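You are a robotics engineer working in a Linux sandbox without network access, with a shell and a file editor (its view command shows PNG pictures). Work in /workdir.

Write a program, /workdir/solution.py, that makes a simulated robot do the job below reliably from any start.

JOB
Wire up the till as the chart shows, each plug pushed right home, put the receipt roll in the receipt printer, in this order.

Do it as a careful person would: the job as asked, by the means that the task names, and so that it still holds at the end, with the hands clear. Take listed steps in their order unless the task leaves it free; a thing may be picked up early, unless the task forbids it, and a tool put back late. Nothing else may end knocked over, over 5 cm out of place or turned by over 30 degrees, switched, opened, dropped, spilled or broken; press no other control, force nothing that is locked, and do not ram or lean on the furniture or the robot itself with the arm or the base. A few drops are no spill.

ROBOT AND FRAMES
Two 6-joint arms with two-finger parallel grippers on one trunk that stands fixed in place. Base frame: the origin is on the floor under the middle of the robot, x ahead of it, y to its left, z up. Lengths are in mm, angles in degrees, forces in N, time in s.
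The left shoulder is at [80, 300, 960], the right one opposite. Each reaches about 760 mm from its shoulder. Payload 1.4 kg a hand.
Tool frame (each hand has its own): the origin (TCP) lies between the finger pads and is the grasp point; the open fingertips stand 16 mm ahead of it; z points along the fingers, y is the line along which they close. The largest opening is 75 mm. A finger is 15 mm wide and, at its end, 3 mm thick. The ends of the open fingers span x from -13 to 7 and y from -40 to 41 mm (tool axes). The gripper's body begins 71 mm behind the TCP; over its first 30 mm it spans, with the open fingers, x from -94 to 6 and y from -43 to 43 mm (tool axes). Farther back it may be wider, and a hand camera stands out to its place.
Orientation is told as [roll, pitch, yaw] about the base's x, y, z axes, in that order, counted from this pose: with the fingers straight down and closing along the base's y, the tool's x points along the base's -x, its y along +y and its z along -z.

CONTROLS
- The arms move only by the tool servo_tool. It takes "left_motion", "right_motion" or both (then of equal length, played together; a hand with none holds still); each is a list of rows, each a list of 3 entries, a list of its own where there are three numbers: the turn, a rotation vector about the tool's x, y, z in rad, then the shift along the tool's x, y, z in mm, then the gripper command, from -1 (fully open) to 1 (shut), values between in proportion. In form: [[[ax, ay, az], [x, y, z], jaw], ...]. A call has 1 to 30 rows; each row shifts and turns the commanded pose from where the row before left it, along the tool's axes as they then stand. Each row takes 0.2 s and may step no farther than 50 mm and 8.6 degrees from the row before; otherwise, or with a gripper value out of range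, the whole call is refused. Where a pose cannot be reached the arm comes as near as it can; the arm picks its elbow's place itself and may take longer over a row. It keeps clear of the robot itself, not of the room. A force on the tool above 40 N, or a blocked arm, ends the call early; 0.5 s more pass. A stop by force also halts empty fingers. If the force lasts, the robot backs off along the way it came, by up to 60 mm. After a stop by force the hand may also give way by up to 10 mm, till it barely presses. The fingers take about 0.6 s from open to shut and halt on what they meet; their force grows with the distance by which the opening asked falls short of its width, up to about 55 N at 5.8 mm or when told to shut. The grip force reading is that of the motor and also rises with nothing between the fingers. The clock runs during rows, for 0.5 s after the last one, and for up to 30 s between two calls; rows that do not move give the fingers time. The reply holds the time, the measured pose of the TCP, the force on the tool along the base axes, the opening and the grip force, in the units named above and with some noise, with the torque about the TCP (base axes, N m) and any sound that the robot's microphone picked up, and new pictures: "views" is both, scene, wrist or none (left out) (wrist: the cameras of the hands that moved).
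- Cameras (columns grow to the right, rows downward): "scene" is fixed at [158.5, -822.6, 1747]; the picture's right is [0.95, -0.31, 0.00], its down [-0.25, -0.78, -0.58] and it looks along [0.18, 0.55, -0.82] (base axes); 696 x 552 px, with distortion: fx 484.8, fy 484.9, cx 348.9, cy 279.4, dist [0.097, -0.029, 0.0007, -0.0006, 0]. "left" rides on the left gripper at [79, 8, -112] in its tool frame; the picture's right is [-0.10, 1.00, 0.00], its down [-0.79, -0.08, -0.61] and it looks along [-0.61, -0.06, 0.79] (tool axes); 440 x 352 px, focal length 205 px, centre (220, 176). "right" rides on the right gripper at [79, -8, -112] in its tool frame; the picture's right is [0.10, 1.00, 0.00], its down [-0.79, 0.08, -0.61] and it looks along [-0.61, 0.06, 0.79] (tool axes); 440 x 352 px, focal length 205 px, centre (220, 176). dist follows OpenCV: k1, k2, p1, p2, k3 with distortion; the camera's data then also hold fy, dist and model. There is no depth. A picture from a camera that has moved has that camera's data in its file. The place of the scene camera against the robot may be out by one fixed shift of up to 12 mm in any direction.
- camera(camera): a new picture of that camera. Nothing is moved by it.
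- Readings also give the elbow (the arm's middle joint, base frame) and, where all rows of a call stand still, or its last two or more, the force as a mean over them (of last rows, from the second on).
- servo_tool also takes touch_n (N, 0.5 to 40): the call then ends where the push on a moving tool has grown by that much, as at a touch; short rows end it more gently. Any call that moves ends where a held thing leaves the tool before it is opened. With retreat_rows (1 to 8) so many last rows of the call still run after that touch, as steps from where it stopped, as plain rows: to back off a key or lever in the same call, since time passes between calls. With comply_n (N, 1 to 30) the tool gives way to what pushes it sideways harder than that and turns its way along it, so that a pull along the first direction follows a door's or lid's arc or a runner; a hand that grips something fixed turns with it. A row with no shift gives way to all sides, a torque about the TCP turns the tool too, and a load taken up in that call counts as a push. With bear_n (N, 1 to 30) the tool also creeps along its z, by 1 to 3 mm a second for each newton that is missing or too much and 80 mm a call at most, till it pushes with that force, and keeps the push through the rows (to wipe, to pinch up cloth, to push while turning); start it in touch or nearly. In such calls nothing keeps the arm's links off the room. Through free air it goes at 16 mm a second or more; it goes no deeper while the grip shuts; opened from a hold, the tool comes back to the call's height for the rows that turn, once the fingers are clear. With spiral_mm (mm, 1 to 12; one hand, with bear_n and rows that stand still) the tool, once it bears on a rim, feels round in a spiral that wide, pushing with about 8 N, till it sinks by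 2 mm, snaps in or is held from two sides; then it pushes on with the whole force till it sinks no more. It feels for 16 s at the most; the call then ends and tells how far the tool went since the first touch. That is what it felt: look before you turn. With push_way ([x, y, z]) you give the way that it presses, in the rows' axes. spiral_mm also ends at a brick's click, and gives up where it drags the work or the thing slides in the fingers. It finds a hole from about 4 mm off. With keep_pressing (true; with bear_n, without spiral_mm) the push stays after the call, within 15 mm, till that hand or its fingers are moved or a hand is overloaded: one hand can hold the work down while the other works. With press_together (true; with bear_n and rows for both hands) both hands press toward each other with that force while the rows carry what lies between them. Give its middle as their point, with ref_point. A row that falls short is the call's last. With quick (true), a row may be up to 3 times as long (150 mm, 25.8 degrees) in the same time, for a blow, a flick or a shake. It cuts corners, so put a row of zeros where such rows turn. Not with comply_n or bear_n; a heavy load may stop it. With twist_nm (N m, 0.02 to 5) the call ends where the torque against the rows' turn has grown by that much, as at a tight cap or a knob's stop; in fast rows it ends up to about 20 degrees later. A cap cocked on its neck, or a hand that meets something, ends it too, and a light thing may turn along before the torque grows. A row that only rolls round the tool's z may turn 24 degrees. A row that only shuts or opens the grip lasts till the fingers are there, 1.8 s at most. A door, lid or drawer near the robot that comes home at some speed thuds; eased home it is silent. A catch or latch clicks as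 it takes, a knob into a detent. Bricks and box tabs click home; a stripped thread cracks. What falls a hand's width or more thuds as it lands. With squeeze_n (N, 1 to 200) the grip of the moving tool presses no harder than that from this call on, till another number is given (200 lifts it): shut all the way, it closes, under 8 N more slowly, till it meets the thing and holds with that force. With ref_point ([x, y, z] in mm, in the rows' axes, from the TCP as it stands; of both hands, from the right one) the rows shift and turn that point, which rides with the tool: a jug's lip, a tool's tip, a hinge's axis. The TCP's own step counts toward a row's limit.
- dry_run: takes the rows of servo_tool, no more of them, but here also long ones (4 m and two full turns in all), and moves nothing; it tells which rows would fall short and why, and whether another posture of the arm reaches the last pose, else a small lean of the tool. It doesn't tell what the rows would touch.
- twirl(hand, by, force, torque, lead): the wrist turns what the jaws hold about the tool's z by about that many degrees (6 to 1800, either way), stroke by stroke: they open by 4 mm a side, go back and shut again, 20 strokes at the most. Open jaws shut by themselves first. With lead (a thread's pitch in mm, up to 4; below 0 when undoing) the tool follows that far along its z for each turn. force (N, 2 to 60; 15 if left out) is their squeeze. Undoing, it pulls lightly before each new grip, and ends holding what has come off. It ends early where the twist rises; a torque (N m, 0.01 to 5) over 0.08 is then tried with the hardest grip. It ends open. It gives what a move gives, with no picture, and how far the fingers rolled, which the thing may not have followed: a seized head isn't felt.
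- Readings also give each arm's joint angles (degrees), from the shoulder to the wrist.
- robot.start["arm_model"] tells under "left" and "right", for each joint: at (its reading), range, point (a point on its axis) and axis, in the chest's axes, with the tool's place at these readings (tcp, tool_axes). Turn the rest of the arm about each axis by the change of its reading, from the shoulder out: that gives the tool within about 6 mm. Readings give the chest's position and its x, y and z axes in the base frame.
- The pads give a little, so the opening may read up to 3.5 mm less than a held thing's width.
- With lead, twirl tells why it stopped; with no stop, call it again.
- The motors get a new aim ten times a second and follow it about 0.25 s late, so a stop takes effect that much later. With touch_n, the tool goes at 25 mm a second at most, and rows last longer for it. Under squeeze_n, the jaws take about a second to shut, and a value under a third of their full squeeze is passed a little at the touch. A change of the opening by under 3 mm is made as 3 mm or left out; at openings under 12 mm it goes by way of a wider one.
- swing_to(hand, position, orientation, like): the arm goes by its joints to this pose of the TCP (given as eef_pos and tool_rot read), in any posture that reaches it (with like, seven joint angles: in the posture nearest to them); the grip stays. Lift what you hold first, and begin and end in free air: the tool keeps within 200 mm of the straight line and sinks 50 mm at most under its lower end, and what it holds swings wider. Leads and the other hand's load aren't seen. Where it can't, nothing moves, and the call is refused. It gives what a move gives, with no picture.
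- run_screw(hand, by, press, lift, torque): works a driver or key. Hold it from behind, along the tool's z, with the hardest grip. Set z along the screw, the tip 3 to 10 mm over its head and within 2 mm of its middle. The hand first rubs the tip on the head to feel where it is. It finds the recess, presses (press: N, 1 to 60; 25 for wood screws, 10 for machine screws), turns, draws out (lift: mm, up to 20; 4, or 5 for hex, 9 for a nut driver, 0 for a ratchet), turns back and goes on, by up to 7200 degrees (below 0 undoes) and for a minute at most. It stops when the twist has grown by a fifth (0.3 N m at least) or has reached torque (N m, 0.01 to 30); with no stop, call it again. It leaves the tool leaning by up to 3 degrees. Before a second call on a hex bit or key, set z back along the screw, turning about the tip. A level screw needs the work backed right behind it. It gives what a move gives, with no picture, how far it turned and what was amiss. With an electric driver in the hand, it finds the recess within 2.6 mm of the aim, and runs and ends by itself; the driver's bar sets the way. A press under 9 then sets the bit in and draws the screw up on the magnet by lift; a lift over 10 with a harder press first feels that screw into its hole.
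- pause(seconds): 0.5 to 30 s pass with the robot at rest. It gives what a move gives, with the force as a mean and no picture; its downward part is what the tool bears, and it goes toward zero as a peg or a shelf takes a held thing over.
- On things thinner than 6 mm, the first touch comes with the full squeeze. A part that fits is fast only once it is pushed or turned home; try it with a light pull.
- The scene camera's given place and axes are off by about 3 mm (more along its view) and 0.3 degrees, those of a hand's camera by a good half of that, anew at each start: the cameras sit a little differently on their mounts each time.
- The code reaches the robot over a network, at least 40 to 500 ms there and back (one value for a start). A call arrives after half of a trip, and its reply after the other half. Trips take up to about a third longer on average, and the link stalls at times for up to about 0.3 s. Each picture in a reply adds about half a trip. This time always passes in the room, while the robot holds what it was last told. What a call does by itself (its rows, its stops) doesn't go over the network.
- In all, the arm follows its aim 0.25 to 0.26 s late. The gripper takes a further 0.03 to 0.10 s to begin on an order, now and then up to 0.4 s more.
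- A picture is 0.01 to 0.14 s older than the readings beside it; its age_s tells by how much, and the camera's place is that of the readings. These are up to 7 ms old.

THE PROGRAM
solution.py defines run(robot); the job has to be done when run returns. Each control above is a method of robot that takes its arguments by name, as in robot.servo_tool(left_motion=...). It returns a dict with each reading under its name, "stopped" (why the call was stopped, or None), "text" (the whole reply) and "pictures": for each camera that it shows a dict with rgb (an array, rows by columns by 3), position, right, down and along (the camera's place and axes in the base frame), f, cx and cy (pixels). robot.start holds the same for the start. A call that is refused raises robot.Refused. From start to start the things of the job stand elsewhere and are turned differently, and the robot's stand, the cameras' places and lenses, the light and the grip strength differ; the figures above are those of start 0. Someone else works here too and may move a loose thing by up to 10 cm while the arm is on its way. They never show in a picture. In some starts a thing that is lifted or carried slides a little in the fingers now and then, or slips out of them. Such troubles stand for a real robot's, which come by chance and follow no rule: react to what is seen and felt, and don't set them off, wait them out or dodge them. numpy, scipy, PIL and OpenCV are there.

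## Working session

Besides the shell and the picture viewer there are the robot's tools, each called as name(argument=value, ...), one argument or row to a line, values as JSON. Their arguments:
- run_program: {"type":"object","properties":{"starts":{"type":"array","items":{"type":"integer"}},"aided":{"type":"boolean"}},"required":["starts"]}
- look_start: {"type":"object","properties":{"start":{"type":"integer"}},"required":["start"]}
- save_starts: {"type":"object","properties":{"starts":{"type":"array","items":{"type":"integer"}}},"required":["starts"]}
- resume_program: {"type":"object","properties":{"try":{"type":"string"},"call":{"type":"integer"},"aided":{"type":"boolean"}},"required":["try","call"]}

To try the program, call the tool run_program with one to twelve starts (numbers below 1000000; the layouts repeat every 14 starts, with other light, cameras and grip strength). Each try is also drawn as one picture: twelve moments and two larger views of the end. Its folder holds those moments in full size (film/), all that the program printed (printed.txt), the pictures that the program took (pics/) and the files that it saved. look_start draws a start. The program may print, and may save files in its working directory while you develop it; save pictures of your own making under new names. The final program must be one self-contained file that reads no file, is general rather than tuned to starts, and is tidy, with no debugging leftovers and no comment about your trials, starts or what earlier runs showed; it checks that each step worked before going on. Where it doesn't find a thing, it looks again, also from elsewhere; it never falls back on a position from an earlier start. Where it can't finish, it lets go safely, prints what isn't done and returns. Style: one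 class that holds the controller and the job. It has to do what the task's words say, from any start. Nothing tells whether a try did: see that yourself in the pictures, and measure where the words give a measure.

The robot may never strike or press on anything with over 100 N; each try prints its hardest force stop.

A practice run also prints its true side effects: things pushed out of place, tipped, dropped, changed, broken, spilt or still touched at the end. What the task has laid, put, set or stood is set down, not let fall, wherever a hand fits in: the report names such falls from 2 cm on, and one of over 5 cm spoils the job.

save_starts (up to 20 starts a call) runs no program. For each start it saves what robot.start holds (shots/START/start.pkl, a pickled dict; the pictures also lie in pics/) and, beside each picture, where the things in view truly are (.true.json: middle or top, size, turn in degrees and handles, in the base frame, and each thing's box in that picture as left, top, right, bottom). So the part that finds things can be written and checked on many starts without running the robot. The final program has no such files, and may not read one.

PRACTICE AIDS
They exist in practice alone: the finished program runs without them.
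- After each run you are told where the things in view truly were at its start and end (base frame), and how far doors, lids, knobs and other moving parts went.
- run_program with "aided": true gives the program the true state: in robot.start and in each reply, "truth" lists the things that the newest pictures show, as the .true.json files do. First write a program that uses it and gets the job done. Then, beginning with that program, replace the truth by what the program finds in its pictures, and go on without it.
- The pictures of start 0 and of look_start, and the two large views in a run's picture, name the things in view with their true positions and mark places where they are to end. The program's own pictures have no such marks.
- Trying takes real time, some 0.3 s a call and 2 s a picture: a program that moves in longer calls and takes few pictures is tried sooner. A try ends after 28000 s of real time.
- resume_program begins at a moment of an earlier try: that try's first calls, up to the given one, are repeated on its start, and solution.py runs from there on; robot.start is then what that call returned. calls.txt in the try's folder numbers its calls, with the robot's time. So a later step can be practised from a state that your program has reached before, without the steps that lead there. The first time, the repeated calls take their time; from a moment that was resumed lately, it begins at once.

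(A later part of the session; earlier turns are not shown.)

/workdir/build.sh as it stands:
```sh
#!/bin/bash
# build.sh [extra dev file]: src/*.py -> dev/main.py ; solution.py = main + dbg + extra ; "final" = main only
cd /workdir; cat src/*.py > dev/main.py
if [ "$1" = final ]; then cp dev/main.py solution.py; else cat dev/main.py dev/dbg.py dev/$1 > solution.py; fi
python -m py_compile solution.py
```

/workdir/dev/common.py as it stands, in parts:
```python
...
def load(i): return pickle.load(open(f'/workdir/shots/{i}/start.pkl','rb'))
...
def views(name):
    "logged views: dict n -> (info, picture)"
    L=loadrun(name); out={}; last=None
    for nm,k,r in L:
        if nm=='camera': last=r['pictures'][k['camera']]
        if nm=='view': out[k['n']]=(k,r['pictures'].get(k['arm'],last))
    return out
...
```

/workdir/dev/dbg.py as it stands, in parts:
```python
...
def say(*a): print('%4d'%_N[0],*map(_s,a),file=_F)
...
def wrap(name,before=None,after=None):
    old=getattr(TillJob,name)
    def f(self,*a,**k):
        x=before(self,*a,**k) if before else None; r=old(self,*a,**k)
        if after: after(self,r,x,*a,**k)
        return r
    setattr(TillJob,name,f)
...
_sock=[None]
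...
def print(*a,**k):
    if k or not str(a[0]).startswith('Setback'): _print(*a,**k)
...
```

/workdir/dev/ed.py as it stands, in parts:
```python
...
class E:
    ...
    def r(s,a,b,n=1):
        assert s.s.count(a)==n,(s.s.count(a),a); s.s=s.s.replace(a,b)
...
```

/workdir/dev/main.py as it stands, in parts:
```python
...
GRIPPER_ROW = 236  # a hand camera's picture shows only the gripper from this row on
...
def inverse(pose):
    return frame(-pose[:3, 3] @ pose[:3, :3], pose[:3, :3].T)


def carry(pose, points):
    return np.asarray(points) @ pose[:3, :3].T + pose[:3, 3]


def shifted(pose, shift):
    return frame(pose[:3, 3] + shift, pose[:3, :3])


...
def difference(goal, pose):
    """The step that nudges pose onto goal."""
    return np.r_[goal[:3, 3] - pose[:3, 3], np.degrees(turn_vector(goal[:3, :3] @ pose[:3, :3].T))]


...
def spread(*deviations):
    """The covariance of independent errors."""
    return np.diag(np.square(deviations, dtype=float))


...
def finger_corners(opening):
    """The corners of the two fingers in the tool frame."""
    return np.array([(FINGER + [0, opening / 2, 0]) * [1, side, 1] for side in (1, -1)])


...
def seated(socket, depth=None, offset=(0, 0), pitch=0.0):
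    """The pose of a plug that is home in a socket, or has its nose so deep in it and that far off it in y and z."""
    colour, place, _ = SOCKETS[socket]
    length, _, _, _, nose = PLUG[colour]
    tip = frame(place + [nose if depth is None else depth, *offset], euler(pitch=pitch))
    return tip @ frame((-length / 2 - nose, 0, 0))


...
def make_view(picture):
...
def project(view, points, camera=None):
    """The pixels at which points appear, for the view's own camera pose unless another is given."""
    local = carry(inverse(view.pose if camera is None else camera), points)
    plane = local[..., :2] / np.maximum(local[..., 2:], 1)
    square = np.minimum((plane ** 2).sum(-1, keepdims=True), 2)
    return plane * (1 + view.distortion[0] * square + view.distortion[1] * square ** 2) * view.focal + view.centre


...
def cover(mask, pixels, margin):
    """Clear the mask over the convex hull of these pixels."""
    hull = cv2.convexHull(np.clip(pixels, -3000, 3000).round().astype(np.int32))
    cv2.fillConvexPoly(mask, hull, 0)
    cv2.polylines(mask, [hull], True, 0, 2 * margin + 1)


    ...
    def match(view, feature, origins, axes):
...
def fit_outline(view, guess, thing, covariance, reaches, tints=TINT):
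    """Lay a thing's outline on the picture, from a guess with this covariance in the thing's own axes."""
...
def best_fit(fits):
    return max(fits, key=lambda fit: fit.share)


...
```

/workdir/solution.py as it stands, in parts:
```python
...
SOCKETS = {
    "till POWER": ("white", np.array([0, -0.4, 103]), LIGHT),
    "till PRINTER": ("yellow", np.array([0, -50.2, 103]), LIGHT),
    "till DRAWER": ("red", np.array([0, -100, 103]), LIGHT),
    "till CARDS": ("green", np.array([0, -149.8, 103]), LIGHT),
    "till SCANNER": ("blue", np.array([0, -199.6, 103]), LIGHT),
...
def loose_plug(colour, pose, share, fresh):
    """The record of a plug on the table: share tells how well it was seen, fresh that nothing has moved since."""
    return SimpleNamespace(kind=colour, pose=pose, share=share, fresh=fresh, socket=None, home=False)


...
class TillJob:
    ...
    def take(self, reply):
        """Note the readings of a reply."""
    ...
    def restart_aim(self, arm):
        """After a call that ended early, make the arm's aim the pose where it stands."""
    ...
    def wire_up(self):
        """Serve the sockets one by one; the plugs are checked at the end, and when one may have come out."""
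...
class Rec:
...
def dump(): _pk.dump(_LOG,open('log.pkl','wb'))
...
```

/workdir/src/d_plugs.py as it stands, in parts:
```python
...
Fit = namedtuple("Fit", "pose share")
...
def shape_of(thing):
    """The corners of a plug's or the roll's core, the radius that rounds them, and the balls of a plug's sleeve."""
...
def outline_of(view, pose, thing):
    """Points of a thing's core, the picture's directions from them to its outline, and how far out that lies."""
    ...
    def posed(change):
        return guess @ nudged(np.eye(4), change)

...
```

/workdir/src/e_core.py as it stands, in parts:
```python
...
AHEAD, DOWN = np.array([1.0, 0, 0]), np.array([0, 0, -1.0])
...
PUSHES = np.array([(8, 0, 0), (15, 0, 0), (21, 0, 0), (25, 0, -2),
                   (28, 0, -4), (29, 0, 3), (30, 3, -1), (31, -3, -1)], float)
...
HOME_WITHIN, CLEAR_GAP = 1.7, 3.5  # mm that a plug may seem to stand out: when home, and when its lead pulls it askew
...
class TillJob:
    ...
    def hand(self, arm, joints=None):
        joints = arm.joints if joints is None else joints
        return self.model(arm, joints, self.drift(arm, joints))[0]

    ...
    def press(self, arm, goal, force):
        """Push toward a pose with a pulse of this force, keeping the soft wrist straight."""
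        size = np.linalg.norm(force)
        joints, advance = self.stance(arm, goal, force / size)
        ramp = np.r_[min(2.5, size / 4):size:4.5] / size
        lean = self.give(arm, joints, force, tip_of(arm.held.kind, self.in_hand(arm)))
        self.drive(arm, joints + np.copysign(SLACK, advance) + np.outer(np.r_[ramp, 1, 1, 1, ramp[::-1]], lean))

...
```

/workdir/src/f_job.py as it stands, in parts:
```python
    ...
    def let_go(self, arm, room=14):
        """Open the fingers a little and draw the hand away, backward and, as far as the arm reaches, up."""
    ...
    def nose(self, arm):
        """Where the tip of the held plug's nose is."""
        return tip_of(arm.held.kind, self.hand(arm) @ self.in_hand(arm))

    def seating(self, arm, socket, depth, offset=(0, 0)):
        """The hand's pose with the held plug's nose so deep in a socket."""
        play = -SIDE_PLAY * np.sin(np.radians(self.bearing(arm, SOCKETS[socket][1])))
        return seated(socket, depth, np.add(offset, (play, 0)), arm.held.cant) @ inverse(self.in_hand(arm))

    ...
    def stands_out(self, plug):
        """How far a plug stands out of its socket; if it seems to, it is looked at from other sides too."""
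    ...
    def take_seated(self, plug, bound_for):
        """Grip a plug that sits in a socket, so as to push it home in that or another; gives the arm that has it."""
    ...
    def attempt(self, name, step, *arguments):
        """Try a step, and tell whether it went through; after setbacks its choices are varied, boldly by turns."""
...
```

```bash
cd /workdir/dev && cat > gaps.py <<'EOF'
import sys; sys.path.insert(0,'/workdir/dev')
from common import *
from main import *
def fitgap(v,kind,socket):
    home, doubt = seated(socket), spread(2.5, 0.7, 0.5, 1, 1.5, 1.5)
    fit = best_fit(fit_outline(v, shifted(home, [-out, 0, 0]), kind, doubt, (4, 2.5, 1.5)) for out in (0, 4, 8))
    return fit.share,difference(fit.pose,home)
def mk(k,p):
    v=make_view(p); v.pose=k['pose']; v.table=k['table']; v.free[GRIPPER_ROW:]=0
    for finger in finger_corners(k['width']): cover(v.free, project(v, finger, k['nominal']), 5)
    return v
if __name__=='__main__':
  run,socket=sys.argv[1],sys.argv[2]
  for n,(k,p) in sorted(views(run).items()):
    for kind,pose,s in k['plugs']:
        if s==socket:
            v=mk(k,p); d=np.linalg.norm(v.pose[:3,3]-pose[:3,3])
            if d<260:
                sh,e=fitgap(v,kind,socket)
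                if sh>.6: print(n,k['arm'][0],'marks',k['marks'],'d %.0f share %.2f'%(d,sh),e.round(1))
EOF
OMP_NUM_THREADS=1 python gaps.py 052_start283 "till PRINTER"; echo; OMP_NUM_THREADS=1 python gaps.py 052_start278 "till POWER";echo; OMP_NUM_THREADS=1 python gaps.py 052_start279 "receipt printer"
```

```text
145 l marks 6 d 177 share 0.60 [ 0.8  1.3 -0.9 -0.  -1.4 -1.3]
148 l marks 6 d 173 share 0.82 [ 0.3  1.1 -1.  -0.1 -1.5 -2.8]
208 r marks 7 d 175 share 0.73 [-4.6  0.6  0.1 -0.3  0.  -0.6]
210 r marks 6 d 171 share 0.90 [-5.2  0.2  0.4 -0.4  0.1 -1.2]
259 r marks 6 d 222 share 1.00 [-4.8 -0.4 -0.1 -0.5 -0.5 -0.4]
261 r marks 7 d 196 share 0.98 [-4.3 -0.2  0.2 -0.6 -0.3 -1.3]
264 r marks 7 d 191 share 0.95 [-3.8  0.   0.1 -0.5 -0.7 -1.5]
313 r marks 7 d 250 share 0.93 [-3.1  0.  -0.2 -0.5 -1.  -0.1]
315 r marks 7 d 228 share 0.97 [-2.7  0.2 -0.2 -0.8 -0.6 -0.7]
317 r marks 7 d 224 share 0.91 [-3.2 -0.1 -0.1 -0.7 -0.7 -1. ]
332 l marks 8 d 245 share 0.80 [-2.2  1.6 -0.3 -0.1 -0.6 -3. ]
334 l marks 8 d 241 share 1.00 [-1.9  1.6 -0.2  0.   0.1 -2.9]
336 l marks 4 d 234 share 0.98 [-1.6  1.7 -0.6 -0.  -0.9 -3. ]
339 r marks 7 d 245 share 0.82 [-3.   1.4  0.2  0.   0.4 -1.5]
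341 r marks 8 d 258 share 1.00 [-2.8  1.   0.3 -0.   0.4 -1.9]
343 r marks 6 d 231 share 0.77 [-3.6  0.7  0.2 -0.   0.4 -0.9]

236 r marks 6 d 221 share 0.61 [-0.2 -0.1 -0.6 -0.2 -1.2 -0.1]
239 r marks 7 d 198 share 0.62 [-3.5 -0.9 -0.7 -0.2 -2.7  0.6]
241 r marks 7 d 195 share 0.75 [-1.4 -0.2 -0.7 -0.3 -2.4  0.2]
292 r marks 7 d 226 share 0.64 [-0.  -0.4 -0.8 -0.1 -2.8  0.6]
295 r marks 7 d 223 share 0.61 [-1.6 -0.5 -0.9 -0.5 -3.2  0.5]
480 l marks 4 d 242 share 0.74 [-1.3  0.8 -0.6 -0.  -2.5 -1. ]
482 l marks 8 d 235 share 1.00 [-0.8  0.2  0.   0.2 -0.   0.2]
484 l marks 7 d 242 share 0.72 [-1.8 -0.   0.1  0.  -0.6  1. ]
486 l marks 8 d 254 share 0.87 [-2.3 -0.5  0.2 -0.2 -0.9  1. ]
Traceback (most recent call last):
  File "/workdir/dev/gaps.py", line 19, in <module>
    sh,e=fitgap(v,kind,socket)
         ~~~~~~^^^^^^^^^^^^^^^
  File "/workdir/dev/gaps.py", line 6, in fitgap
    fit = best_fit(fit_outline(v, shifted(home, [-out, 0, 0]), kind, doubt, (4, 2.5, 1.5)) for out in (0, 4, 8))
  File "/workdir/dev/main.py", line 702, in best_fit
    return max(fits, key=lambda fit: fit.share)
  File "/workdir/dev/gaps.py", line 6, in <genexpr>
    fit = best_fit(fit_outline(v, shifted(home, [-out, 0, 0]), kind, doubt, (4, 2.5, 1.5)) for out in (0, 4, 8))
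                   ~~~~~~~~~~~^^^^^^^^^^^^^^^^^^^^^^^^^^^^^^^^^^^^^^^^^^^^^^^^^^^^^^^^^^^^
  File "/workdir/dev/main.py", line 682, in fit_outline
    profile, each = sample(signal, lines), np.arange(len(points))
                    ~~~~~~^^^^^^^^^^^^^^^
  File "/workdir/dev/main.py", line 319, in sample
    return cv2.remap(image, pixels[..., 0], pixels[..., 1], cv2.INTER_LINEAR)
           ~~~~~~~~~^^^^^^^^^^^^^^^^^^^^^^^^^^^^^^^^^^^^^^^^^^^^^^^^^^^^^^^^^
cv2.error: OpenCV(4.12.0) /io/opencv/modules/imgproc/src/imgwarp.cpp:1713: error: (-215:Assertion failed) dst.cols < SHRT_MAX && dst.rows < SHRT_MAX && src.cols < SHRT_MAX && src.rows < SHRT_MAX in function 'remap'
```

```bash
cd /workdir && python - <<'EOF'
import glob,re,collections,numpy as np
D=collections.defaultdict(list)
for f in sorted(glob.glob('runs/0[345]*/dbg.txt')):
    run=f.split('/')[1]
    if int(run[:3])<36 or 43<=int(run[:3])<=48: continue
    L=[l for l in open(f)]
    prev=None
    for i,l in enumerate(L):
        m=re.match(r' *(\d+)   out (.*) (\S+) (\S+)$',l)
        if m:
            if m[2]!=prev and not any('reseat' in x for x in L[max(0,i-3):i]):
                D[m[2],L[i-1].split()[2] if 'look' in L[i-1] else '?'].append((float(m[3]),float(m[4]),run))
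            prev=m[2]
for k,v in sorted(D.items()):
    a=np.array([x[0] for x in v]); print('%-24s n %3d'%(k,len(a)),np.percentile(np.minimum(a,9),[5,25,50,75,90,95]).round(1),[(x[0],x[1],x[2][:3]+x[2][9:]) for x in sorted(v)[::-1][:5] if x[0]>np.median(a)+0.8])
EOF
```

```text
('card reader', 'l')     n   8 [-0.9 -0.3 -0.2 -0.1 -0.1 -0.1] []
('card reader', 'r')     n  82 [-0.3 -0.1  0.   0.1  0.3  0.3] []
('cash drawer', 'l')     n   8 [-0.3 -0.1  0.1  0.5  0.7  0.8] []
('cash drawer', 'r')     n  82 [-0.2 -0.1  0.1  0.2  0.3  0.5] [(1.04, 1.0, '036202')]
('power supply', 'l')    n  88 [-0.9 -0.7 -0.5  0.   0.2  1.3] [(inf, 0.05, '040229'), (2.06, 0.97, '039214'), (1.84, 0.94, '042247'), (1.67, 0.92, '041250'), (1.58, 0.97, '051273')]
('receipt printer', 'l') n  90 [-0.4 -0.3 -0.2 -0.1  0.   0.1] [(1.89, 0.97, '036199')]
('receipt printer', 'r') n   2 [-0.1  0.5  1.2  1.9  2.3  2.5] [(2.6, 0.93, '039210')]
('scanner', 'l')         n   7 [-0.3 -0.3 -0.2 -0.1  0.1  0.1] []
('scanner', 'r')         n  81 [0.  0.2 0.4 0.9 1.3 1.6] [(2.14, 0.98, '049262'), (1.87, 0.95, '040225'), (1.75, 0.88, '039215'), (1.6, 0.88, '051267'), (1.58, 0.9, '041240')]
('till CARDS', 'l')      n   8 [-0.1 -0.   0.1  0.2  0.2  0.3] []
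('till CARDS', 'r')      n  82 [-0.1  0.1  0.2  0.3  0.4  0.5] []
('till DRAWER', 'l')     n  19 [-0.4 -0.3 -0.2 -0.2 -0.1 -0.1] []
('till DRAWER', 'r')     n  70 [-0.4 -0.2 -0.2 -0.   0.2  0.3] []
('till POWER', 'l')      n  52 [-0.7 -0.4 -0.1  0.4  1.9  2.5] [(inf, 0.39, '041240'), (7.51, 0.75, '041240'), (2.5, 0.95, '041250'), (2.47, 0.89, '049261'), (1.98, 0.95, '042247')]
('till POWER', 'r')      n  35 [-0.7 -0.5 -0.3  0.1  0.8  2.8] [(4.43, 0.72, '036206'), (4.08, 0.44, '052286'), (2.19, 0.92, '036201'), (0.82, 0.72, '036202'), (0.72, 0.69, '052276')]
('till PRINTER', 'l')    n  42 [-0.4 -0.3 -0.2 -0.   0.2  1.1] [(inf, 0.14, '036199'), (1.9, 1.0, '052283'), (1.14, 1.0, '041240'), (0.77, 1.0, '041240')]
('till PRINTER', 'r')    n  50 [-0.4 -0.3 -0.2 -0.1  0.1  0.5] [(inf, 0.16, '052286'), (0.78, 1.0, '039210')]
('till SCANNER', 'l')    n   8 [-0.1 -0.1 -0.   0.1  0.2  0.3] []
('till SCANNER', 'r')    n  80 [-0.5 -0.2 -0.1  0.1  0.5  0.6] [(0.82, 0.95, '051273'), (0.78, 0.95, '040232'), (0.74, 0.93, '036199'), (0.72, 0.95, '036202')]
```

```bash
cd /workdir && awk '$1>=372 && $1<=398' runs/052_start277/dbg.txt | cut -c1-210; echo; awk '$1>=118 && $1<=165' runs/051_start271/dbg.txt | cut -c1-210; echo;  awk '$1>=51 && $1<=70' runs/051_start303/dbg.txt | cut -c1-210 | head -12; echo;  awk '$1>=127 && $1<=138' runs/051_start331/dbg.txt | cut -c1-210 | head
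```

```text
 372 HOME scanner
 374   look r marks 3 [-111.3 -156.5 170.2 -0.2 -0.3 20.6] corr [-0.1 0.3 -0.4]
 374   table b(-43 -237 6 / 20)1.0 roll (-49 326 29 / -1)
 374 WORK till SCANNER : r blue (-16 -415 40 / 0) (t48.5 l0 k0 r22 s-3 u0)
 376   look r marks 4 [-66.8 -414.1 116.5 0.6 -48.5 -0.7] corr [0.0 1.2 0.2]
 379   look r marks 2 [-20.1 -415.6 68.1 0.3 -48.7 0.6] corr [-0.1 -0.3 -0.2]
 380 !! ['stopped in row 6 (right hand): the force on the tool passed its limit at 40 N (the readings are from after the stop); the commanded pose is now the measured one']
 380 SETBACK till SCANNER : the arm was stopped (stopped in row 6 (right hand): the force on the tool passed its limit at 40 N (the readings are from after the stop); the commanded pose is now the measured one)
 384   look r marks 3 [-112.5 -155.2 169.4 -0.7 -0.4 20.5] corr [-0.1 0.2 -0.3]
 384   table b(-43 -237 6 / 20)1.0 roll (-49 326 29 / -1)
 384 WORK till SCANNER : r blue (-16 -415 40 / 0) (t43 l0 k0 r22 s-10 u0)
 386   look r marks 5 [-76.4 -414.1 122.4 0.1 -43.3 -0.2] corr [0.0 0.3 0.2]
 390   look r marks 2 [-28.7 -414.9 68.2 0.1 -43.5 -0.6] corr [-0.2 -0.4 -0.2]
 393   picked w 15.60 prior [14.6 -0.0 -7.8 0.1 -4.1 -0.1]
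 394   press -2 [8.9 -1.3 0.9]
 395   press -5 [6.4 -1.1 0.8]
 396 !! ['heard: pop']
 396   press -9 [-28.8 4.1 -17.5]
 396 LAY (-185 -423 6 / -70) [400, 0, -20, 45]

 118   press 21 [13.5 -1.6 -0.2]
 119   press 25 [13.5 -1.6 -0.3]
 120   press 28 [13.6 -1.5 -0.6]
 121   press 29 [13.6 -1.7 -0.2]
 122   press 30 [13.5 -1.4 -0.1]
 123 !! ['stopped in row 10 (right hand): the arm was blocked (hand on something outside); the commanded pose is now the measured one']
 123   press 31 [15.2 -3.3 0.9]
 125 STUCK MISSED power supply
 125 !! reseat
 129   look l marks 2 [-78.4 239.7 112.5 -0.1 -24.8 0.9] corr [0.1 1.4 1.2]
 129   out power supply 3.34 0.82
 131   look l marks 1 [-70.7 212.8 109.8 -0.1 -24.8 26.0] corr [0.4 0.3 0.6]
 131   out power supply 1.86 0.98
 133   look l marks 2 [-72.9 258.9 111.7 -0.0 -25.1 -24.5] corr [0.4 -0.6 0.3]
 133   out power supply 2.27 0.90
 133 WORK power supply : l white (-18 235 30 / 0) (t43 l0 k0 r22 s-3 u0)
 135   look l marks 2 [-70.5 238.8 103.9 -0.1 -43.0 1.0] corr [-0.1 1.5 -0.0]
 138   look l marks 1 [-22.3 233.4 58.3 -0.3 -42.8 4.9] corr [0.3 0.7 0.3]
 139 !! ['stopped in row 6 (left hand): the force on the tool passed its limit at 40 N (the readings are from after the stop); the commanded pose is now the measured one']
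 139 SETBACK power supply : the arm was stopped (stopped in row 6 (left hand): the force on the tool passed its limit at 40 N (the readings are from after the stop); the commanded pose is now the measured one) 
 141 !! reseat
 143   look l marks 2 [-79.9 231.5 117.3 -0.2 -25.0 -0.7] corr [-0.3 -1.2 -0.2]
 143   out power supply 1.91 1.00
 145   look l marks 1 [-70.5 209.8 118.8 -0.4 -25.1 25.0] corr [0.2 0.1 0.3]
 145   out power supply 2.67 0.95
 147   look l marks 2 [-73.1 261.0 116.3 0.1 -25.1 -25.3] corr [0.1 -0.1 -0.1]
 147   out power supply 2.10 0.97
 147 WORK power supply : l white (-18 235 30 / 0) (t43 l0 k0 r22 s-3 u0)
 149   look l marks 2 [-67.7 236.7 108.5 -0.3 -42.8 0.1] corr [-0.1 0.7 0.0]
 152   look l marks 1 [-26.3 230.3 59.7 -0.3 -43.0 3.0] corr [-0.3 -0.7 0.1]
 156   picked w 12.20 prior [5.8 0.0 -7.7 0.7 -3.5 -0.2]
 156   aligned [6.0 -1.0 0.7]
 157 !! ['heard: snap']
 157   press 8 [10.7 1.3 1.0]
 159 HOME power supply
 162   look r marks 6 [-171.1 0.4 173.3 0.1 -1.4 -1.7] corr [0.4 -0.8 0.1]
 162   table w(-187 -15 7 / -92)1.0 b(-30 -153 5 / 79)1.0 g(-198 -138 5 / 95)0.9 r(-82 -133 6 / 103)0.8 r(-41 -480 7 / -83)0.7? b(-94 -495 6 / -102)0.7? g(-173 -483 6 / -86)0.7? roll (-45 323 30 / -0)
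 162 WORK till POWER : l white (-187 -15 7 / -92) (t43 l0 k12 r22 s-3 u0)
 165   look l marks 5 [-185.1 17.8 82.9 0.1 -42.2 -78.6] corr [2.5 3.9 -2.1]

  51   look l marks 4 [-149.2 -11.2 163.1 0.8 0.3 -0.2] corr [0.5 -0.2 0.3]
  51   table g(-180 -63 5 / 93)1.0 b(-110 -183 5 / 80)1.0 w(-125 -12 6 / -63)1.0 r(-69 -112 6 / 90)0.9 r(-70 -458 6 / -88)0.9? g(-147 -411 5 / -84)0.9? b(-177 -523 6 / -100)0.9? y(-33 -47 6 / -79)0.8? y(-103 29
  51 WORK till POWER : l white (-125 -12 6 / -63) (t35 l0 k-12 r22 s-7 u0)
  53   look l marks 2 [-135.3 22.1 82.6 -0.4 -34.2 -74.9] corr [-0.3 -1.1 -0.0]
  57   look l marks 0 [-128.9 -2.0 35.4 0.1 -34.7 -78.9] corr [-0.1 0.1 -0.1]
  58 !! ['stopped in row 7 (left hand): the force on the tool passed its limit at 40 N (the readings are from after the stop); the commanded pose is now the measured one']
  58 SETBACK till POWER : the arm was stopped (stopped in row 7 (left hand): the force on the tool passed its limit at 40 N (the readings are from after the stop); the commanded pose is now the measured one) [3
  60 WORK till POWER : l white (-126 -13 6 / -67) (t43 l0 k-12 r22 s1 u0)
  62   look l marks 3 [-132.7 11.7 81.0 -0.5 -42.2 -77.8] corr [-0.2 -0.0 0.2]
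  65   look l marks 0 [-128.1 -9.2 34.5 -0.2 -42.7 -77.8] corr [0.0 0.0 -0.1]
  69   picked w 11.80 prior [2.8 0.0 -10.1 -0.0 -2.9 -0.0]

 127   look l marks 2 [-133.0 -301.8 166.9 0.4 -39.9 -67.5] corr [1.3 2.3 -1.0]
 127   table r(-70 -462 5 / -87)1.0 g(-148 -410 6 / -84)1.0 g(-179 -63 5 / 95)0.9? b(-110 -181 6 / 79)0.9? b(-177 -514 10 / 75)0.8 r(-69 -112 6 / 90)0.6? roll (-40 338 32 / 0)
 127 WORK cash drawer : l red (-70 -462 5 / -87) (t48.5 l0 k0 r22 s-10 u0)
 129   look l marks 1 [-69.4 -429.7 96.8 0.3 -49.0 -86.8] corr [-2.2 2.3 -1.2]
 133   look l marks 1 [-67.3 -442.5 36.2 0.3 -48.4 -89.6] corr [1.2 3.1 -0.5]
 136 !! ['stopped in row 3 (left hand): the force on the tool passed its limit at 40 N (the readings are from after the stop); the commanded pose is now the measured one']
 136 SETBACK cash drawer : the arm was stopped (stopped in row 3 (left hand): the force on the tool passed its limit at 40 N (the readings are from after the stop); the commanded pose is now the measured one) [
 138 WORK cash drawer : l red (-72 -462 6 / -91) (t48.5 l-0 k0 r22 s-7 u0)
```

```bash
cd /workdir && awk '$1>=101 && $1<=232' runs/052_start277/dbg.txt | grep -v "press" | cut -c1-150 | head -64
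```

```text
 101   look l marks 3 [-176.5 0.3 165.5 0.2 -0.2 -0.2] corr [1.2 0.6 0.4]
 101   table g(-187 -126 5 / 88)1.0 b(-44 -248 5 / 102)0.9 w(-131 48 6 / -19)0.9 b(-7 -381 6 / 77)R220.8 r(-72 -440 7 / -94)0.7? r(-40 -92 6 / 84)0.7?
 101 WORK till POWER : l white (-131 48 6 / -19) (t43 l0 k0 r22 s-10 u0)
 103   look l marks 4 [-166.5 60.7 81.0 0.2 -42.1 -19.6] corr [-1.0 -1.2 -0.0]
 106   look l marks 1 [-143.8 51.1 37.8 0.0 -42.6 -23.1] corr [-0.4 0.0 -0.2]
 109   picked w 11.70 prior [11.9 -0.0 -7.5 0.0 -9.3 0.0]
 111   look l marks 6 [-75.6 3.3 92.3 1.2 -37.5 -0.7] corr [0.9 1.2 -0.3] held 0.80 [12.0 -0.8 -8.4 0.0 -10.6 -0.1]
 113   look l marks 6 [-46.6 -0.9 113.0 -0.3 -36.3 -0.1] corr [-0.9 -1.7 0.1] held 0.81 [11.9 -0.8 -8.1 0.0 -12.1 -0.1]
 116   look l marks 5 [-39.4 0.1 114.0 -0.1 -34.8 -0.0] corr [-0.2 -0.5 0.2] held 0.83 [11.9 -0.8 -8.4 0.0 -11.9 -0.1]
 117   aligned [5.1 1.4 1.7]
 120 MISSED till POWER
 124   look l marks 6 [-74.4 1.6 89.7 1.1 -37.4 -0.6] corr [0.3 1.5 -1.3] held 0.77 [8.3 -0.6 -7.9 0.0 -11.9 -0.0]
 127   look l marks 6 [-42.0 -1.9 112.3 -0.4 -35.3 0.1] corr [-0.5 -1.6 0.5] held 0.77 [8.5 -0.5 -7.9 0.0 -11.9 -0.0]
 129   look l marks 5 [-36.9 -0.3 113.1 -0.2 -35.3 0.1] corr [0.0 0.1 -0.1] held 0.80 [8.4 -0.5 -7.4 0.1 -13.8 -0.2]
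 130   aligned [2.2 1.1 -0.0]
 133 MISSED till POWER
 138   look l marks 7 [-85.8 3.5 165.3 0.6 -33.2 -0.2] corr [-1.0 0.1 -0.8] held 0.51 [6.6 -0.5 -6.0 0.1 -13.8 -0.3]
 140   look l marks 6 [-72.1 0.6 95.7 -0.3 -38.0 0.6] corr [1.0 0.9 0.2] held 0.84 [6.8 -0.5 -7.0 0.0 -9.0 -0.2]
 143   look l marks 5 [-40.8 -1.3 110.7 -0.4 -38.0 0.3] corr [-0.8 -1.5 0.1] held 0.78 [6.7 -0.4 -6.2 0.0 -9.0 -0.3]
 145   look l marks 5 [-35.3 -0.2 111.2 -0.3 -38.2 0.3] corr [0.1 -0.0 0.0] held 0.86 [6.9 -0.4 -7.4 0.0 -12.8 -0.2]
 146   aligned [0.6 0.7 -0.2]
 149 MISSED till POWER
 153   look l marks 6 [-75.0 2.9 90.1 1.0 -37.2 -0.3] corr [0.3 0.9 -1.1] held 0.74 [6.7 -0.4 -7.2 0.0 -12.8 -0.2]
 156   look l marks 5 [-39.9 -0.8 112.2 -0.3 -34.1 0.3] corr [-0.2 -0.8 0.5] held 0.69 [6.7 -0.4 -7.3 0.0 -11.7 -0.2]
 159   look l marks 5 [-34.0 1.6 113.3 -0.1 -35.5 0.4] corr [0.0 -0.1 0.3] held 0.74 [6.7 -0.4 -7.3 0.0 -11.6 -0.3]
 161   aligned [0.3 2.4 1.6]
 164 MISSED till POWER
 168   look l marks 6 [-75.1 1.6 89.4 1.0 -37.2 -0.4] corr [0.2 0.9 -1.1] held 0.71 [6.7 -0.4 -7.3 0.0 -11.6 -0.3]
 171   look l marks 5 [-40.4 -0.9 112.5 -0.2 -35.6 0.2] corr [0.0 -0.9 0.6] held 0.77 [6.7 -0.4 -7.3 0.0 -11.6 -0.3]
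 173   look l marks 5 [-34.7 -1.0 111.7 -0.3 -35.3 0.4] corr [-0.1 -0.1 0.1] held 0.88 [6.6 -0.4 -7.5 -0.0 -11.8 -0.3]
 174   aligned [0.2 -1.0 -1.2]
 177 MISSED till POWER
 181   look l marks 6 [-75.3 4.1 88.5 0.9 -37.3 -0.4] corr [0.2 1.0 -1.0] held 0.86 [6.7 -0.4 -7.4 -0.0 -11.8 -0.3]
 183   look l marks 5 [-41.2 -1.1 112.6 -0.3 -35.6 0.4] corr [-0.1 -1.0 0.5] held 0.81 [6.7 -0.4 -7.4 0.0 -11.8 -0.3]
 185   look l marks 5 [-34.9 -1.4 114.3 -0.0 -35.2 0.3] corr [0.1 0.2 -0.1] held 0.76 [6.7 -0.4 -7.3 0.0 -10.4 -0.3]
 187   aligned [-0.0 -0.3 -0.2]
 190 MISSED till POWER
 194   look l marks 6 [-75.2 3.1 89.6 0.7 -37.1 -0.2] corr [0.3 0.9 -0.9] held 0.76 [6.8 -0.4 -7.2 0.0 -10.4 -0.3]
 197   look l marks 5 [-40.4 -1.3 111.9 -0.4 -37.0 0.2] corr [-0.2 -1.0 0.6] held 0.78 [6.6 -0.4 -7.3 0.0 -10.4 -0.3]
 199   look l marks 5 [-35.1 0.5 112.0 0.0 -36.5 0.3] corr [-0.0 0.0 0.1] held 0.76 [6.7 -0.4 -7.0 0.0 -12.0 -0.3]
 200   aligned [0.3 1.7 -1.0]
 203 MISSED till POWER
 206 SETBACK till POWER : a white plug did not go into the till POWER socket [11.7, 3.1]
 212   look l marks 4 [-208.4 -14.6 165.1 -0.0 -0.4 -0.1] corr [-0.2 -0.8 0.2]
 212   table w(-196 -23 7 / -80)1.0 g(-187 -125 5 / 88)1.0 b(-44 -245 5 / 101)0.9 b(-7 -386 6 / 74)0.9 r(-72 -440 7 / -94)0.7? r(-40 -92 6 / 84)0.7? g
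 212 WORK till POWER : l white (-196 -23 7 / -80) (t43 l0 k0 r22 s-3 u0)
 214   look l marks 5 [-203.0 3.1 82.4 -0.5 -42.4 -79.8] corr [-0.0 -0.4 0.3]
 217   look l marks 4 [-197.5 -16.9 36.4 0.4 -43.1 -83.9] corr [1.5 0.9 -0.1]
 220   picked w 11.90 prior [6.0 -0.0 -8.8 0.0 -3.5 0.0]
 222   look l marks 5 [-70.7 -0.5 93.7 0.1 -43.1 -0.3] corr [0.0 0.2 0.3] held 0.57 [5.8 -0.5 -8.6 0.0 -3.4 0.0]
 224   look l marks 6 [-42.1 -2.2 112.1 -0.7 -43.9 0.3] corr [-0.8 -1.8 0.2] held 0.38 [5.8 -0.4 -8.5 0.0 -3.4 0.0]
 227   look l marks 5 [-35.4 0.1 111.8 -0.0 -43.6 -0.2] corr [0.0 -0.1 0.2] held 0.45 [5.8 -0.4 -8.3 0.0 -3.3 0.0]
 228   aligned [3.8 1.0 0.1]
 231 !! ['heard: snap']
```

```bash
cd /workdir && awk '$1>=306 && $1<=450' runs/052_start278/dbg.txt | grep -v "press \(-\|8\|15\)" | cut -c1-150 | head -64
```

```text
 306   look r marks 4 [-117.2 -478.2 165.8 -0.2 -20.2 -0.5] corr [-0.8 -0.8 -0.3]
 306   table b(-48 -494 6 / -62)1.0 b(-129 -155 5 / 92)0.7? roll (-45 326 30 / -1)
 306 WORK scanner : r blue (-48 -494 6 / -62) (t48.5 l0 k12 r22 s-3 u0)
 308   look r marks 1 [-73.9 -472.4 85.8 -0.2 -47.9 -49.9] corr [-0.4 -0.9 0.0]
 311   look r marks 1 [-51.8 -485.7 34.1 0.0 -48.3 -51.6] corr [0.4 0.9 -0.7]
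 316   picked w 15.60 prior [4.8 0.0 -11.2 -0.0 1.8 -0.0]
 316 LAY (-135 -666 6 / -70) [421, 0, -40, 20]
 321   look r marks 4 [-72.9 -417.0 54.5 -0.1 -48.4 0.2] corr [0.0 -0.3 -0.1] held 0.55 [5.5 0.1 -11.7 -0.0 -3.8 0.3]
 324   look r marks 2 [-36.9 -416.5 50.4 0.0 -43.6 -0.5] corr [0.2 -0.5 -0.1] held 0.55 [5.4 0.0 -11.2 -0.0 -2.6 0.3]
 326   look r marks 2 [-32.0 -416.3 52.2 -0.2 -44.3 -0.2] corr [0.1 -0.0 0.0] held 0.59 [5.4 0.0 -11.5 -0.0 -3.8 0.3]
 327   aligned [1.9 0.2 -0.0]
 330   press 21 [2.4 0.3 -2.3]
 330 MISSED scanner
 333   look r marks 4 [-72.3 -412.4 51.6 0.2 -48.1 -0.3] corr [-0.2 0.8 -0.2] held 0.51 [3.8 -0.0 -10.6 0.0 -1.4 0.3]
 335   look r marks 2 [-36.5 -416.0 50.6 0.1 -46.0 -0.4] corr [0.2 -0.5 0.1] held 0.59 [3.8 0.0 -11.2 0.0 -4.2 0.2]
 337   look r marks 2 [-30.8 -415.6 52.1 0.0 -44.8 -0.2] corr [0.1 -0.2 -0.1] held 0.57 [3.8 -0.0 -11.3 -0.0 -4.2 0.2]
 341   aligned [0.7 0.1 -0.7]
 344   press 21 [1.4 0.3 -1.9]
 344 MISSED scanner
 349   look r marks 5 [-75.9 -412.2 114.1 -0.1 -46.2 0.3] corr [0.1 2.0 0.2] held 0.49 [2.7 -0.0 -11.1 -0.0 -4.2 0.2]
 351   look r marks 4 [-70.3 -415.4 54.6 -0.2 -48.2 0.2] corr [0.1 0.1 -0.2] held 0.47 [2.6 0.1 -11.1 -0.0 -3.9 0.2]
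 354   look r marks 2 [-35.9 -416.9 50.3 -0.2 -45.5 -0.0] corr [0.2 -0.5 0.1] held 0.53 [2.5 0.2 -11.0 -0.0 -3.9 0.2]
 357   look r marks 2 [-29.0 -415.6 51.0 0.4 -45.3 -0.6] corr [-0.1 -0.2 -0.2] held 0.48 [2.5 0.2 -11.1 -0.0 -4.0 0.2]
 361   aligned [-0.2 1.2 -1.0]
 364   press 21 [-0.1 1.0 -1.6]
 364 MISSED scanner
 367   look r marks 4 [-71.0 -414.0 56.9 0.2 -48.0 -0.4] corr [-0.2 0.6 -0.2] held 0.47 [2.6 0.2 -11.0 -0.0 -4.0 0.2]
 370   look r marks 2 [-34.9 -415.3 50.5 0.0 -45.0 -0.2] corr [0.2 -0.5 0.2] held 0.52 [2.6 0.1 -11.1 -0.0 -4.1 0.2]
 372   look r marks 2 [-30.4 -414.9 51.5 0.1 -46.6 -0.5] corr [0.1 -0.3 0.1] held 0.49 [2.2 0.1 -10.6 -0.0 -2.8 0.1]
 376   aligned [-0.7 1.3 0.7]
 379   press 21 [-0.9 1.6 0.2]
 379 MISSED scanner
 383   look r marks 4 [-69.8 -412.6 55.3 -0.0 -48.1 0.0] corr [-0.1 0.4 -0.2] held 0.44 [3.1 0.2 -10.7 -0.0 -2.8 0.1]
 386   look r marks 2 [-36.9 -415.9 49.1 0.1 -48.3 -0.3] corr [0.3 -0.5 0.1] held 0.49 [3.1 0.0 -10.7 -0.0 -2.8 0.1]
 389   look r marks 2 [-31.1 -415.4 49.4 0.4 -46.3 -0.3] corr [0.2 -0.1 -0.0] held 0.49 [3.1 0.0 -10.7 -0.0 -2.8 0.1]
 391   aligned [0.2 -1.0 -0.5]
 394   press 21 [0.4 -0.4 -1.5]
 394 MISSED scanner
 397   look r marks 4 [-72.8 -413.8 53.7 -0.0 -47.7 -0.1] corr [-0.1 0.3 -0.2] held 0.46 [3.0 0.1 -10.8 -0.0 -4.0 0.2]
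 399   look r marks 2 [-34.9 -416.4 49.6 -0.1 -45.5 -0.3] corr [0.2 -0.5 0.0] held 0.51 [2.9 0.3 -10.5 -0.1 -2.3 0.2]
 401   look r marks 2 [-29.5 -416.3 53.2 0.1 -44.9 -0.2] corr [0.0 0.1 -0.0] held 0.52 [3.0 0.2 -10.9 -0.0 -3.9 0.2]
 403   aligned [-0.3 -0.3 1.3]
 406   press 21 [-0.2 -0.3 0.6]
 406 MISSED scanner
 409   look r marks 4 [-72.7 -413.5 53.8 0.4 -47.7 -0.5] corr [-0.1 0.4 -0.1] held 0.51 [3.2 0.2 -10.9 -0.0 -3.9 0.2]
 411   look r marks 2 [-35.5 -414.8 51.9 -0.0 -43.5 -0.2] corr [0.3 -0.3 0.2] held 0.57 [3.3 0.2 -11.3 -0.0 -4.3 0.3]
 413   look r marks 2 [-31.5 -414.5 51.2 0.1 -44.5 -0.6] corr [-0.0 0.1 -0.1] held 0.55 [3.3 0.2 -11.3 -0.0 -4.3 0.3]
 416   aligned [0.3 2.1 -0.7]
 419   press 21 [0.3 1.7 -1.2]
 419 MISSED scanner
 422 SETBACK scanner : a blue plug did not go into the scanner socket [25.8, 15.6]
 428   look r marks 2 [-150.1 -665.0 162.3 0.5 0.3 -0.3] corr [-0.2 -0.5 -0.1]
 428   table b(-63 -406 6 / 17)1.0 b(-92 -675 6 / -64)0.8 roll (-45 326 30 / -1)
 428 WORK scanner : r blue (-63 -406 6 / 17) (t48.5 l0 k0 r22 s-3 u0)
 430   look r marks 8 [-92.1 -411.8 79.9 0.9 -47.3 16.6] corr [0.3 -1.5 -0.0]
 433   look r marks 3 [-69.7 -408.0 34.2 0.1 -48.2 16.4] corr [-0.1 0.8 -0.0]
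 436   picked w 16.00 prior [3.5 0.0 -10.1 -0.0 1.7 0.0]
 436 LAY (-135 -666 6 / -70) [421, 0, -40, 20]
 442   look r marks 4 [-68.7 -415.2 53.2 0.2 -48.1 -0.2] corr [0.2 -0.5 0.1] held 0.96 [3.2 0.9 -9.3 -0.1 1.6 -0.2]
 445   look r marks 2 [-35.8 -416.1 48.7 0.4 -48.8 -0.3] corr [0.0 -0.2 -0.0] held 0.89 [3.2 1.0 -9.3 -0.1 1.4 -0.2]
 447   look r marks 2 [-31.5 -416.9 50.5 0.3 -48.5 -0.1] corr [0.1 -0.1 0.1] held 0.79 [3.3 0.9 -9.3 -0.1 1.2 -0.2]
 449   aligned [2.8 0.4 0.7]
```

```bash
cd /workdir && cp -r src src_v9 && python - <<'EOF'
import sys; sys.path.insert(0,'/workdir/dev')
from ed import E
with E('src/d_plugs.py') as e:
    e.r("""    for reach in reaches:
        points, outs, radii = outline_of(view, posed(step), thing)
""","""    for reach in reaches:
        if carry(inverse(view.pose) @ posed(step), shape_of(thing)[0])[:, 2].min() < 20:
            return Fit(guess, 0.0)  # it is not in front of the camera
        points, outs, radii = outline_of(view, posed(step), thing)
""")
with E('src/e_core.py') as e:
    e.r("HOME_WITHIN, CLEAR_GAP = 1.7, 3.5  # mm that a plug may seem to stand out: when home, and when its lead pulls it askew",
        "# How far a plug may seem to stand out of its socket: if it is right home, if it still holds, and if it is only askew.\nSNUG, HOLDING, ASKEW = 0.8, 1.7, 3.5")
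    e.r("""    return SimpleNamespace(kind=colour, pose=pose, share=share, fresh=fresh, socket=None, home=False)""",
        """    return SimpleNamespace(kind=colour, pose=pose, share=share, fresh=fresh, socket=None, home=False, gap=0, nudges=0)""")
with E('src/f_job.py') as e:
    e.r("if outs[-1] < HOME_WITHIN or len(outs) == 3:","if outs[-1] < SNUG or len(outs) == 3:")
    e.r("""            out = self.stands_out(plug)
            plug.home = out < HOME_WITHIN or not (pops or CLEAR_GAP < out < np.inf)
        self.pops -= pops
""",'''            plug.gap = self.stands_out(plug)
            plug.home = plug.gap < HOLDING or not (pops or ASKEW < plug.gap < np.inf)
        self.pops -= pops

    def firm_up(self, plug):
        """Push once more on a plug that has snapped in, but has since been drawn back a little."""
        socket = plug.socket
        plug.pose, plug.nudges = shifted(seated(socket), -AHEAD * plug.gap), plug.nudges + 1
        arm = self.take_seated(plug, socket)
        for force in PUSHES[:4]:
            self.press(arm, self.seating(arm, socket, self.nose(arm)[0] + 2.5), force)
        plug.socket, plug.pose, plug.home = socket, seated(socket), True
        self.let_go(arm)
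''')
    e.r("except (Setback, np.linalg.LinAlgError) as setback:","except (Setback, ValueError, cv2.error) as setback:")
    e.r("            if self.hand(arm)[2, 3] < 60:\n                self.let_go(arm)","            if self.hand(arm)[2, 3] < 60 or not arm.opening:\n                self.let_go(arm)")
    e.r("""            if (self.pops or not (sockets or checked))""","""            proud = [plug for plug in self.plugs if plug.home and SNUG < plug.gap < np.inf and plug.nudges < 2]
            if (self.pops or not (sockets or checked))""")
    e.r("""                self.attempt(sockets[0], self.work_on, sockets[0])
""","""                self.attempt(sockets[0], self.work_on, sockets[0])
            elif proud:
                checked = False
                self.attempt("gap", self.firm_up, proud[0])
""")
with E('dev/dbg.py') as e:
    e.r("wrap('reseat',","wrap('firm_up',lambda s,plug:(_sock.__setitem__(0,plug.socket),say('!! firm_up',plug.socket,plug.gap)))\nwrap('reseat',")
EOF
grep -n "HOME_WITHIN\|CLEAR_GAP" src/*.py; awk 'length>120 {print FILENAME":"FNR": "$0}' src/*.py; ./build.sh none.py; cat dev/x_cap.py; ls dev/x_*; cat runs/052_start283/calls.txt | sed -n '325,352p' | cut -c1-140
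```

```text
PATIENCE=9
dev/x_blue.py
dev/x_cap.py
dev/x_four.py
dev/x_lay9.py
dev/x_rake.py
325 912.4 s servo_tool
326 917.2 s servo_tool
327 920.7 s servo_tool
328 921.5 s servo_tool
329 924.6 s servo_tool
330 925.4 s servo_tool
331 928.5 s servo_tool
332 929.4 s servo_tool
333 931.7 s servo_tool
334 932.5 s servo_tool
335 935.5 s servo_tool
336 936.3 s servo_tool
337 941.3 s servo_tool
338 946.7 s servo_tool
339 947.6 s servo_tool
340 949.9 s servo_tool
341 950.7 s servo_tool
342 953.1 s servo_tool
343 953.9 s servo_tool
344 956.4 s servo_tool
345 957.2 s servo_tool
346 960.2 s servo_tool
347 961.0 s servo_tool
348 964.2 s servo_tool
349 965.0 s servo_tool
350 968.7 s servo_tool
351 971.5 s servo_tool
352 972.3 s servo_tool
```

```bash
cd /workdir && ls runs/052_start283/*.pkl && cat > dev/x_firm.py <<'EOF'

def run(robot):
    j=TillJob.__new__(TillJob); vars(j).update(_pk.load(open('/workdir/runs/052_start283/state_%s.pkl'%STATE,'rb')))
    j.robot=Rec(robot); j.take(robot.start)
    for a in j.arms:
        a.held=None; a.opening=round(a.width); j.restart_aim(a)
    j.arms[0].parked=True; j.arms[0].rest=j.arms[0].joints; j.arms[1].parked=False
    j.plugs=[]
    for s in SOCKETS:
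        p=loose_plug(SOCKETS[s][0],seated(s),1,False); p.socket=s; p.home=True; j.plugs.append(p)
    j.wire_up()
    for p in j.plugs:   # exercise the push on every plug
        j.attempt('gap',j.firm_up,p)
    j.wire_up()
    for arm in j.arms: j.attempt('park',j.park,arm)
    say('END',dict(j.setbacks)); dump()
EOF
s=$(ls runs/052_start283/state_*.pkl | sed 's/.*state_//;s/.pkl//' | sort -n | tail -1); echo "STATE=$s" >> dev/x_firm.py; ./build.sh x_firm.py; tail -2 solution.py
```

```text
runs/052_start283/log.pkl
runs/052_start283/state_161.pkl
runs/052_start283/state_99.pkl
    say('END',dict(j.setbacks)); dump()
STATE=161
```

resume_program(
  try="052_start283",
  call=349,
)

```text
start 283: the program ran to its end; ended at 1524 s after 227 calls; force stops 1, the hardest at 40 N; side effects: none; picture: runs/053_start283/film.png
truly, at the start (base frame, mm): white lead middle [395.0, 59.0, 743.0]; white plug middle [404.0, -112.0, 746.0], turned 177.0 degrees; white plug middle [395.0, 229.0, 747.0], turned -9.0 degrees; yellow lead middle [382.0, 196.0, 743.0]; yellow plug middle [390.0, 20.0, 748.0], turned -179.0 degrees; yellow plug middle [357.0, 371.0, 747.0], turned 10.0 degrees; red lead middle [443.0, -370.0, 743.0]; red plug middle [447.0, -195.0, 747.0], turned -1.0 degrees; red plug middle [439.0, -546.0, 747.0], turned 179.0 degrees; green lead middle [310.0, -366.0, 743.0]; green plug middle [325.0, -194.0, 745.0], turned -5.0 degrees; blue lead middle [350.0, -282.0, 743.0]; blue plug middle [320.0, -110.0, 745.0], turned 5.0 degrees; blue plug middle [350.0, -455.0, 745.0], turned -175.0 degrees; receipt roll middle [450.0, 325.0, 769.0], turned 0.0 degrees; receipt printer top [550.0, 130.0, 780.0], turned -90.0 degrees
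truly, at the end (base frame, mm): white lead middle [415.0, 113.0, 803.0]; white plug middle [479.0, 0.0, 843.0], turned 92.0 degrees; white plug middle [479.0, 235.0, 770.0], turned 90.0 degrees; yellow lead middle [403.0, 43.0, 780.0]; yellow plug middle [481.0, -50.0, 843.0], turned -90.0 degrees; yellow plug middle [481.0, 130.0, 780.0], turned -90.0 degrees; red lead middle [388.0, -124.0, 789.0]; red plug middle [481.0, -100.0, 843.0], turned -90.0 degrees; red plug middle [480.0, -160.0, 779.0], turned -90.0 degrees; green lead middle [398.0, -216.0, 787.0]; green plug middle [478.0, -150.0, 843.0], turned -90.0 degrees; green plug middle [479.0, -305.0, 780.0], turned -90.0 degrees; blue lead middle [407.0, -302.0, 793.0]; blue plug middle [479.0, -200.0, 843.0], turned -90.0 degrees; blue plug middle [479.0, -415.0, 780.0], turned -90.0 degrees; receipt roll middle [450.0, 325.0, 769.0], turned 0.0 degrees
```

```bash
cd /workdir && grep -v "look\|table" runs/053_start283/dbg.txt | cut -c1-170 | awk '/  out/{printf "%s %s%s=%s; ",$1,$3,($5~/^[0-9.-]+$/&&NF==6?$4:""),$(NF-1);next}{print}' | cut -c1-330 | head -100
```

```text
5 powersupply=-0.79; 7 receiptprinter=-0.25; 9 tillPOWER=-0.62; 11 tillPRINTER=2.84; 13 tillPRINTER=1.47; 15 tillPRINTER=1.36; 18 tillDRAWER=-0.23; 20 tillCARDS=0.29; 22 cashdrawer=0.43; 24 tillSCANNER=0.02; 26 cardreader=0.06; 28 scanner=1.01; 30 scanner=0.26;   30 !! firm_up till PRINTER 1.36
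  30 WORK gap : r yellow (-17 -50 103 / 0) (t43 l0 k0 r22 s-3 u0)
  40   picked w 15.00 prior [6.7 -0.0 -6.4 0.1 -4.0 0.3]
  41   press 8 [13.4 -2.2 0.1]
  42   press 15 [13.9 -2.4 -0.0]
  43   press 21 [13.9 -2.4 0.0]
  44   press 25 [13.9 -2.2 0.0]
  45 !! ["right hand out of reach, approached as far as the arm can: row 1 (row 1: the arm can't take that pose from this posture; short by 0.0 mm and 3.0 degrees)"]
51 powersupply=1.74; 53 powersupply=-0.57; 55 receiptprinter=-0.18; 57 tillPOWER=-0.53; 59 tillPRINTER=-0.04; 62 tillDRAWER=-0.15; 64 tillCARDS=0.27; 66 cashdrawer=0.50; 68 tillSCANNER=-0.16; 70 cardreader=0.05; 72 scanner=1.38; 74 scanner=0.53;   74 !! firm_up till POWER -0.53
  74 WORK gap : r white (-15 -0 103 / 0) (t43 l0 k0 r22 s-3 u0)
  84   picked w 12.20 prior [6.1 -0.0 -6.8 0.1 -3.7 0.0]
  85   press 8 [10.7 -2.3 0.5]
  86   press 15 [11.0 -2.4 0.6]
  87   press 21 [11.0 -2.3 0.6]
  88   press 25 [11.0 -2.3 0.7]
  90 !! firm_up till PRINTER -0.04
  90 WORK gap : r yellow (-16 -50 103 / 0) (t43 l0 k0 r22 s-3 u0)
  99   picked w 15.00 prior [7.7 0.0 -5.7 -0.1 -3.8 0.1]
 100   press 8 [16.0 -2.1 -0.7]
 101   press 15 [16.2 -2.1 -0.5]
 102   press 21 [16.5 -2.3 -0.7]
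 103   press 25 [16.4 -2.2 -0.8]
 105 !! firm_up till DRAWER -0.15
 105 WORK gap : r red (-16 -100 103 / 0) (t43 l0 k0 r22 s-3 u0)
 113   picked w 15.00 prior [7.8 -0.0 -6.6 -0.0 -3.7 -0.2]
 114   press 8 [15.3 -2.5 0.1]
 115   press 15 [15.7 -2.8 0.0]
 116   press 21 [15.7 -2.5 -0.1]
 117   press 25 [15.5 -2.3 0.0]
 118 !! ["right hand out of reach, approached as far as the arm can: row 1 (row 1: the arm can't take that pose from this posture; short by 0.0 mm and 4.0 degrees)"]
 121 !! firm_up till CARDS 0.27
 121 WORK gap : r green (-16 -150 103 / 0) (t43 l0 k0 r22 s-3 u0)
 130   picked w 16.10 prior [6.9 -0.0 -5.8 -0.1 -3.9 0.2]
 131   press 8 [12.4 -2.7 -0.3]
 132   press 15 [12.6 -2.7 -0.4]
 133   press 21 [12.9 -3.1 -0.5]
 134   press 25 [12.6 -2.7 -0.4]
 135 !! ["right hand out of reach, approached as far as the arm can: row 1 (row 1: the arm can't take that pose from this posture; short by 0.0 mm and 3.0 degrees)"]
 138 !! firm_up till SCANNER -0.16
 138 WORK gap : r blue (-15 -200 103 / 0) (t43 l0 k0 r22 s-3 u0)
 146   picked w 16.10 prior [7.6 -0.0 -5.8 0.3 -4.0 0.0]
 147   press 8 [12.0 -2.5 -0.4]
 148   press 15 [12.3 -2.7 -0.4]
 149   press 21 [12.5 -2.8 -0.5]
 150   press 25 [12.5 -2.6 -0.6]
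 152 !! firm_up power supply -0.57
 152 WORK gap : l white (-15 235 30 / 0) (t43 l0 k0 r22 s-3 u0)
 162   picked w 12.20 prior [6.9 -0.0 -6.5 0.3 -4.1 0.1]
 163   press 8 [11.7 0.3 -0.1]
 164   press 15 [11.9 0.4 -0.2]
 165   press 21 [12.0 0.0 -0.2]
 166   press 25 [12.0 0.5 -0.3]
 168 !! firm_up receipt printer -0.18
 168 WORK gap : l yellow (-16 130 40 / 0) (t43 l0 k0 r22 s-3 u0)
 177   picked w 15.00 prior [7.8 -0.0 -6.0 0.5 -3.7 0.1]
 178   press 8 [14.8 1.0 0.1]
 179   press 15 [15.2 1.9 -0.2]
 180   press 21 [15.0 1.5 -0.3]
 181   press 25 [15.2 1.0 -0.5]
 183 !! firm_up cash drawer 0.50
 183 SETBACK gap : the plug in the cash drawer socket cannot be gripped [29.1, 30.0]
 183 !! firm_up card reader 0.05
 183 WORK gap : r green (-16 -305 40 / 0) (t48.5 l0 k0 r22 s-3 u0)
 190 !! ['stopped in row 6 (right hand): the force on the tool passed its limit at 40 N (the readings are from after the stop); the commanded pose is now the measured one
 190 SETBACK gap : the arm was stopped (stopped in row 6 (right hand): the force on the tool passed its limit at 40 N (the readings are from after the stop); the commande
 190 !! firm_up scanner 0.53
 190 WORK gap : r blue (-16 -415 40 / 0) (t43 l0 k0 r22 s-10 u0)
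 198   picked w 15.80 prior [15.8 -0.0 -5.7 0.1 -4.0 0.0]
 199   press 8 [6.5 0.8 1.8]
 200   press 15 [6.8 1.0 2.0]
 201   press 21 [7.0 0.9 1.7]
 202   press 25 [7.0 0.8 1.5]
207 powersupply=-0.71; 209 receiptprinter=-0.26; 211 tillPOWER=-0.69; 213 tillPRINTER=-0.48; 216 tillDRAWER=-0.18; 218 tillCARDS=0.15; 220 cashdrawer=0.55; 222 tillSCANNER=-0.22; 224 cardreader=-0.18; 226 scanner=0.69;  227 END {'receipt printer': 0.1, 'till PRINTER': 0.2, 'power supply': 1.4000000000000001, 'till POWER': 0.2, '
```

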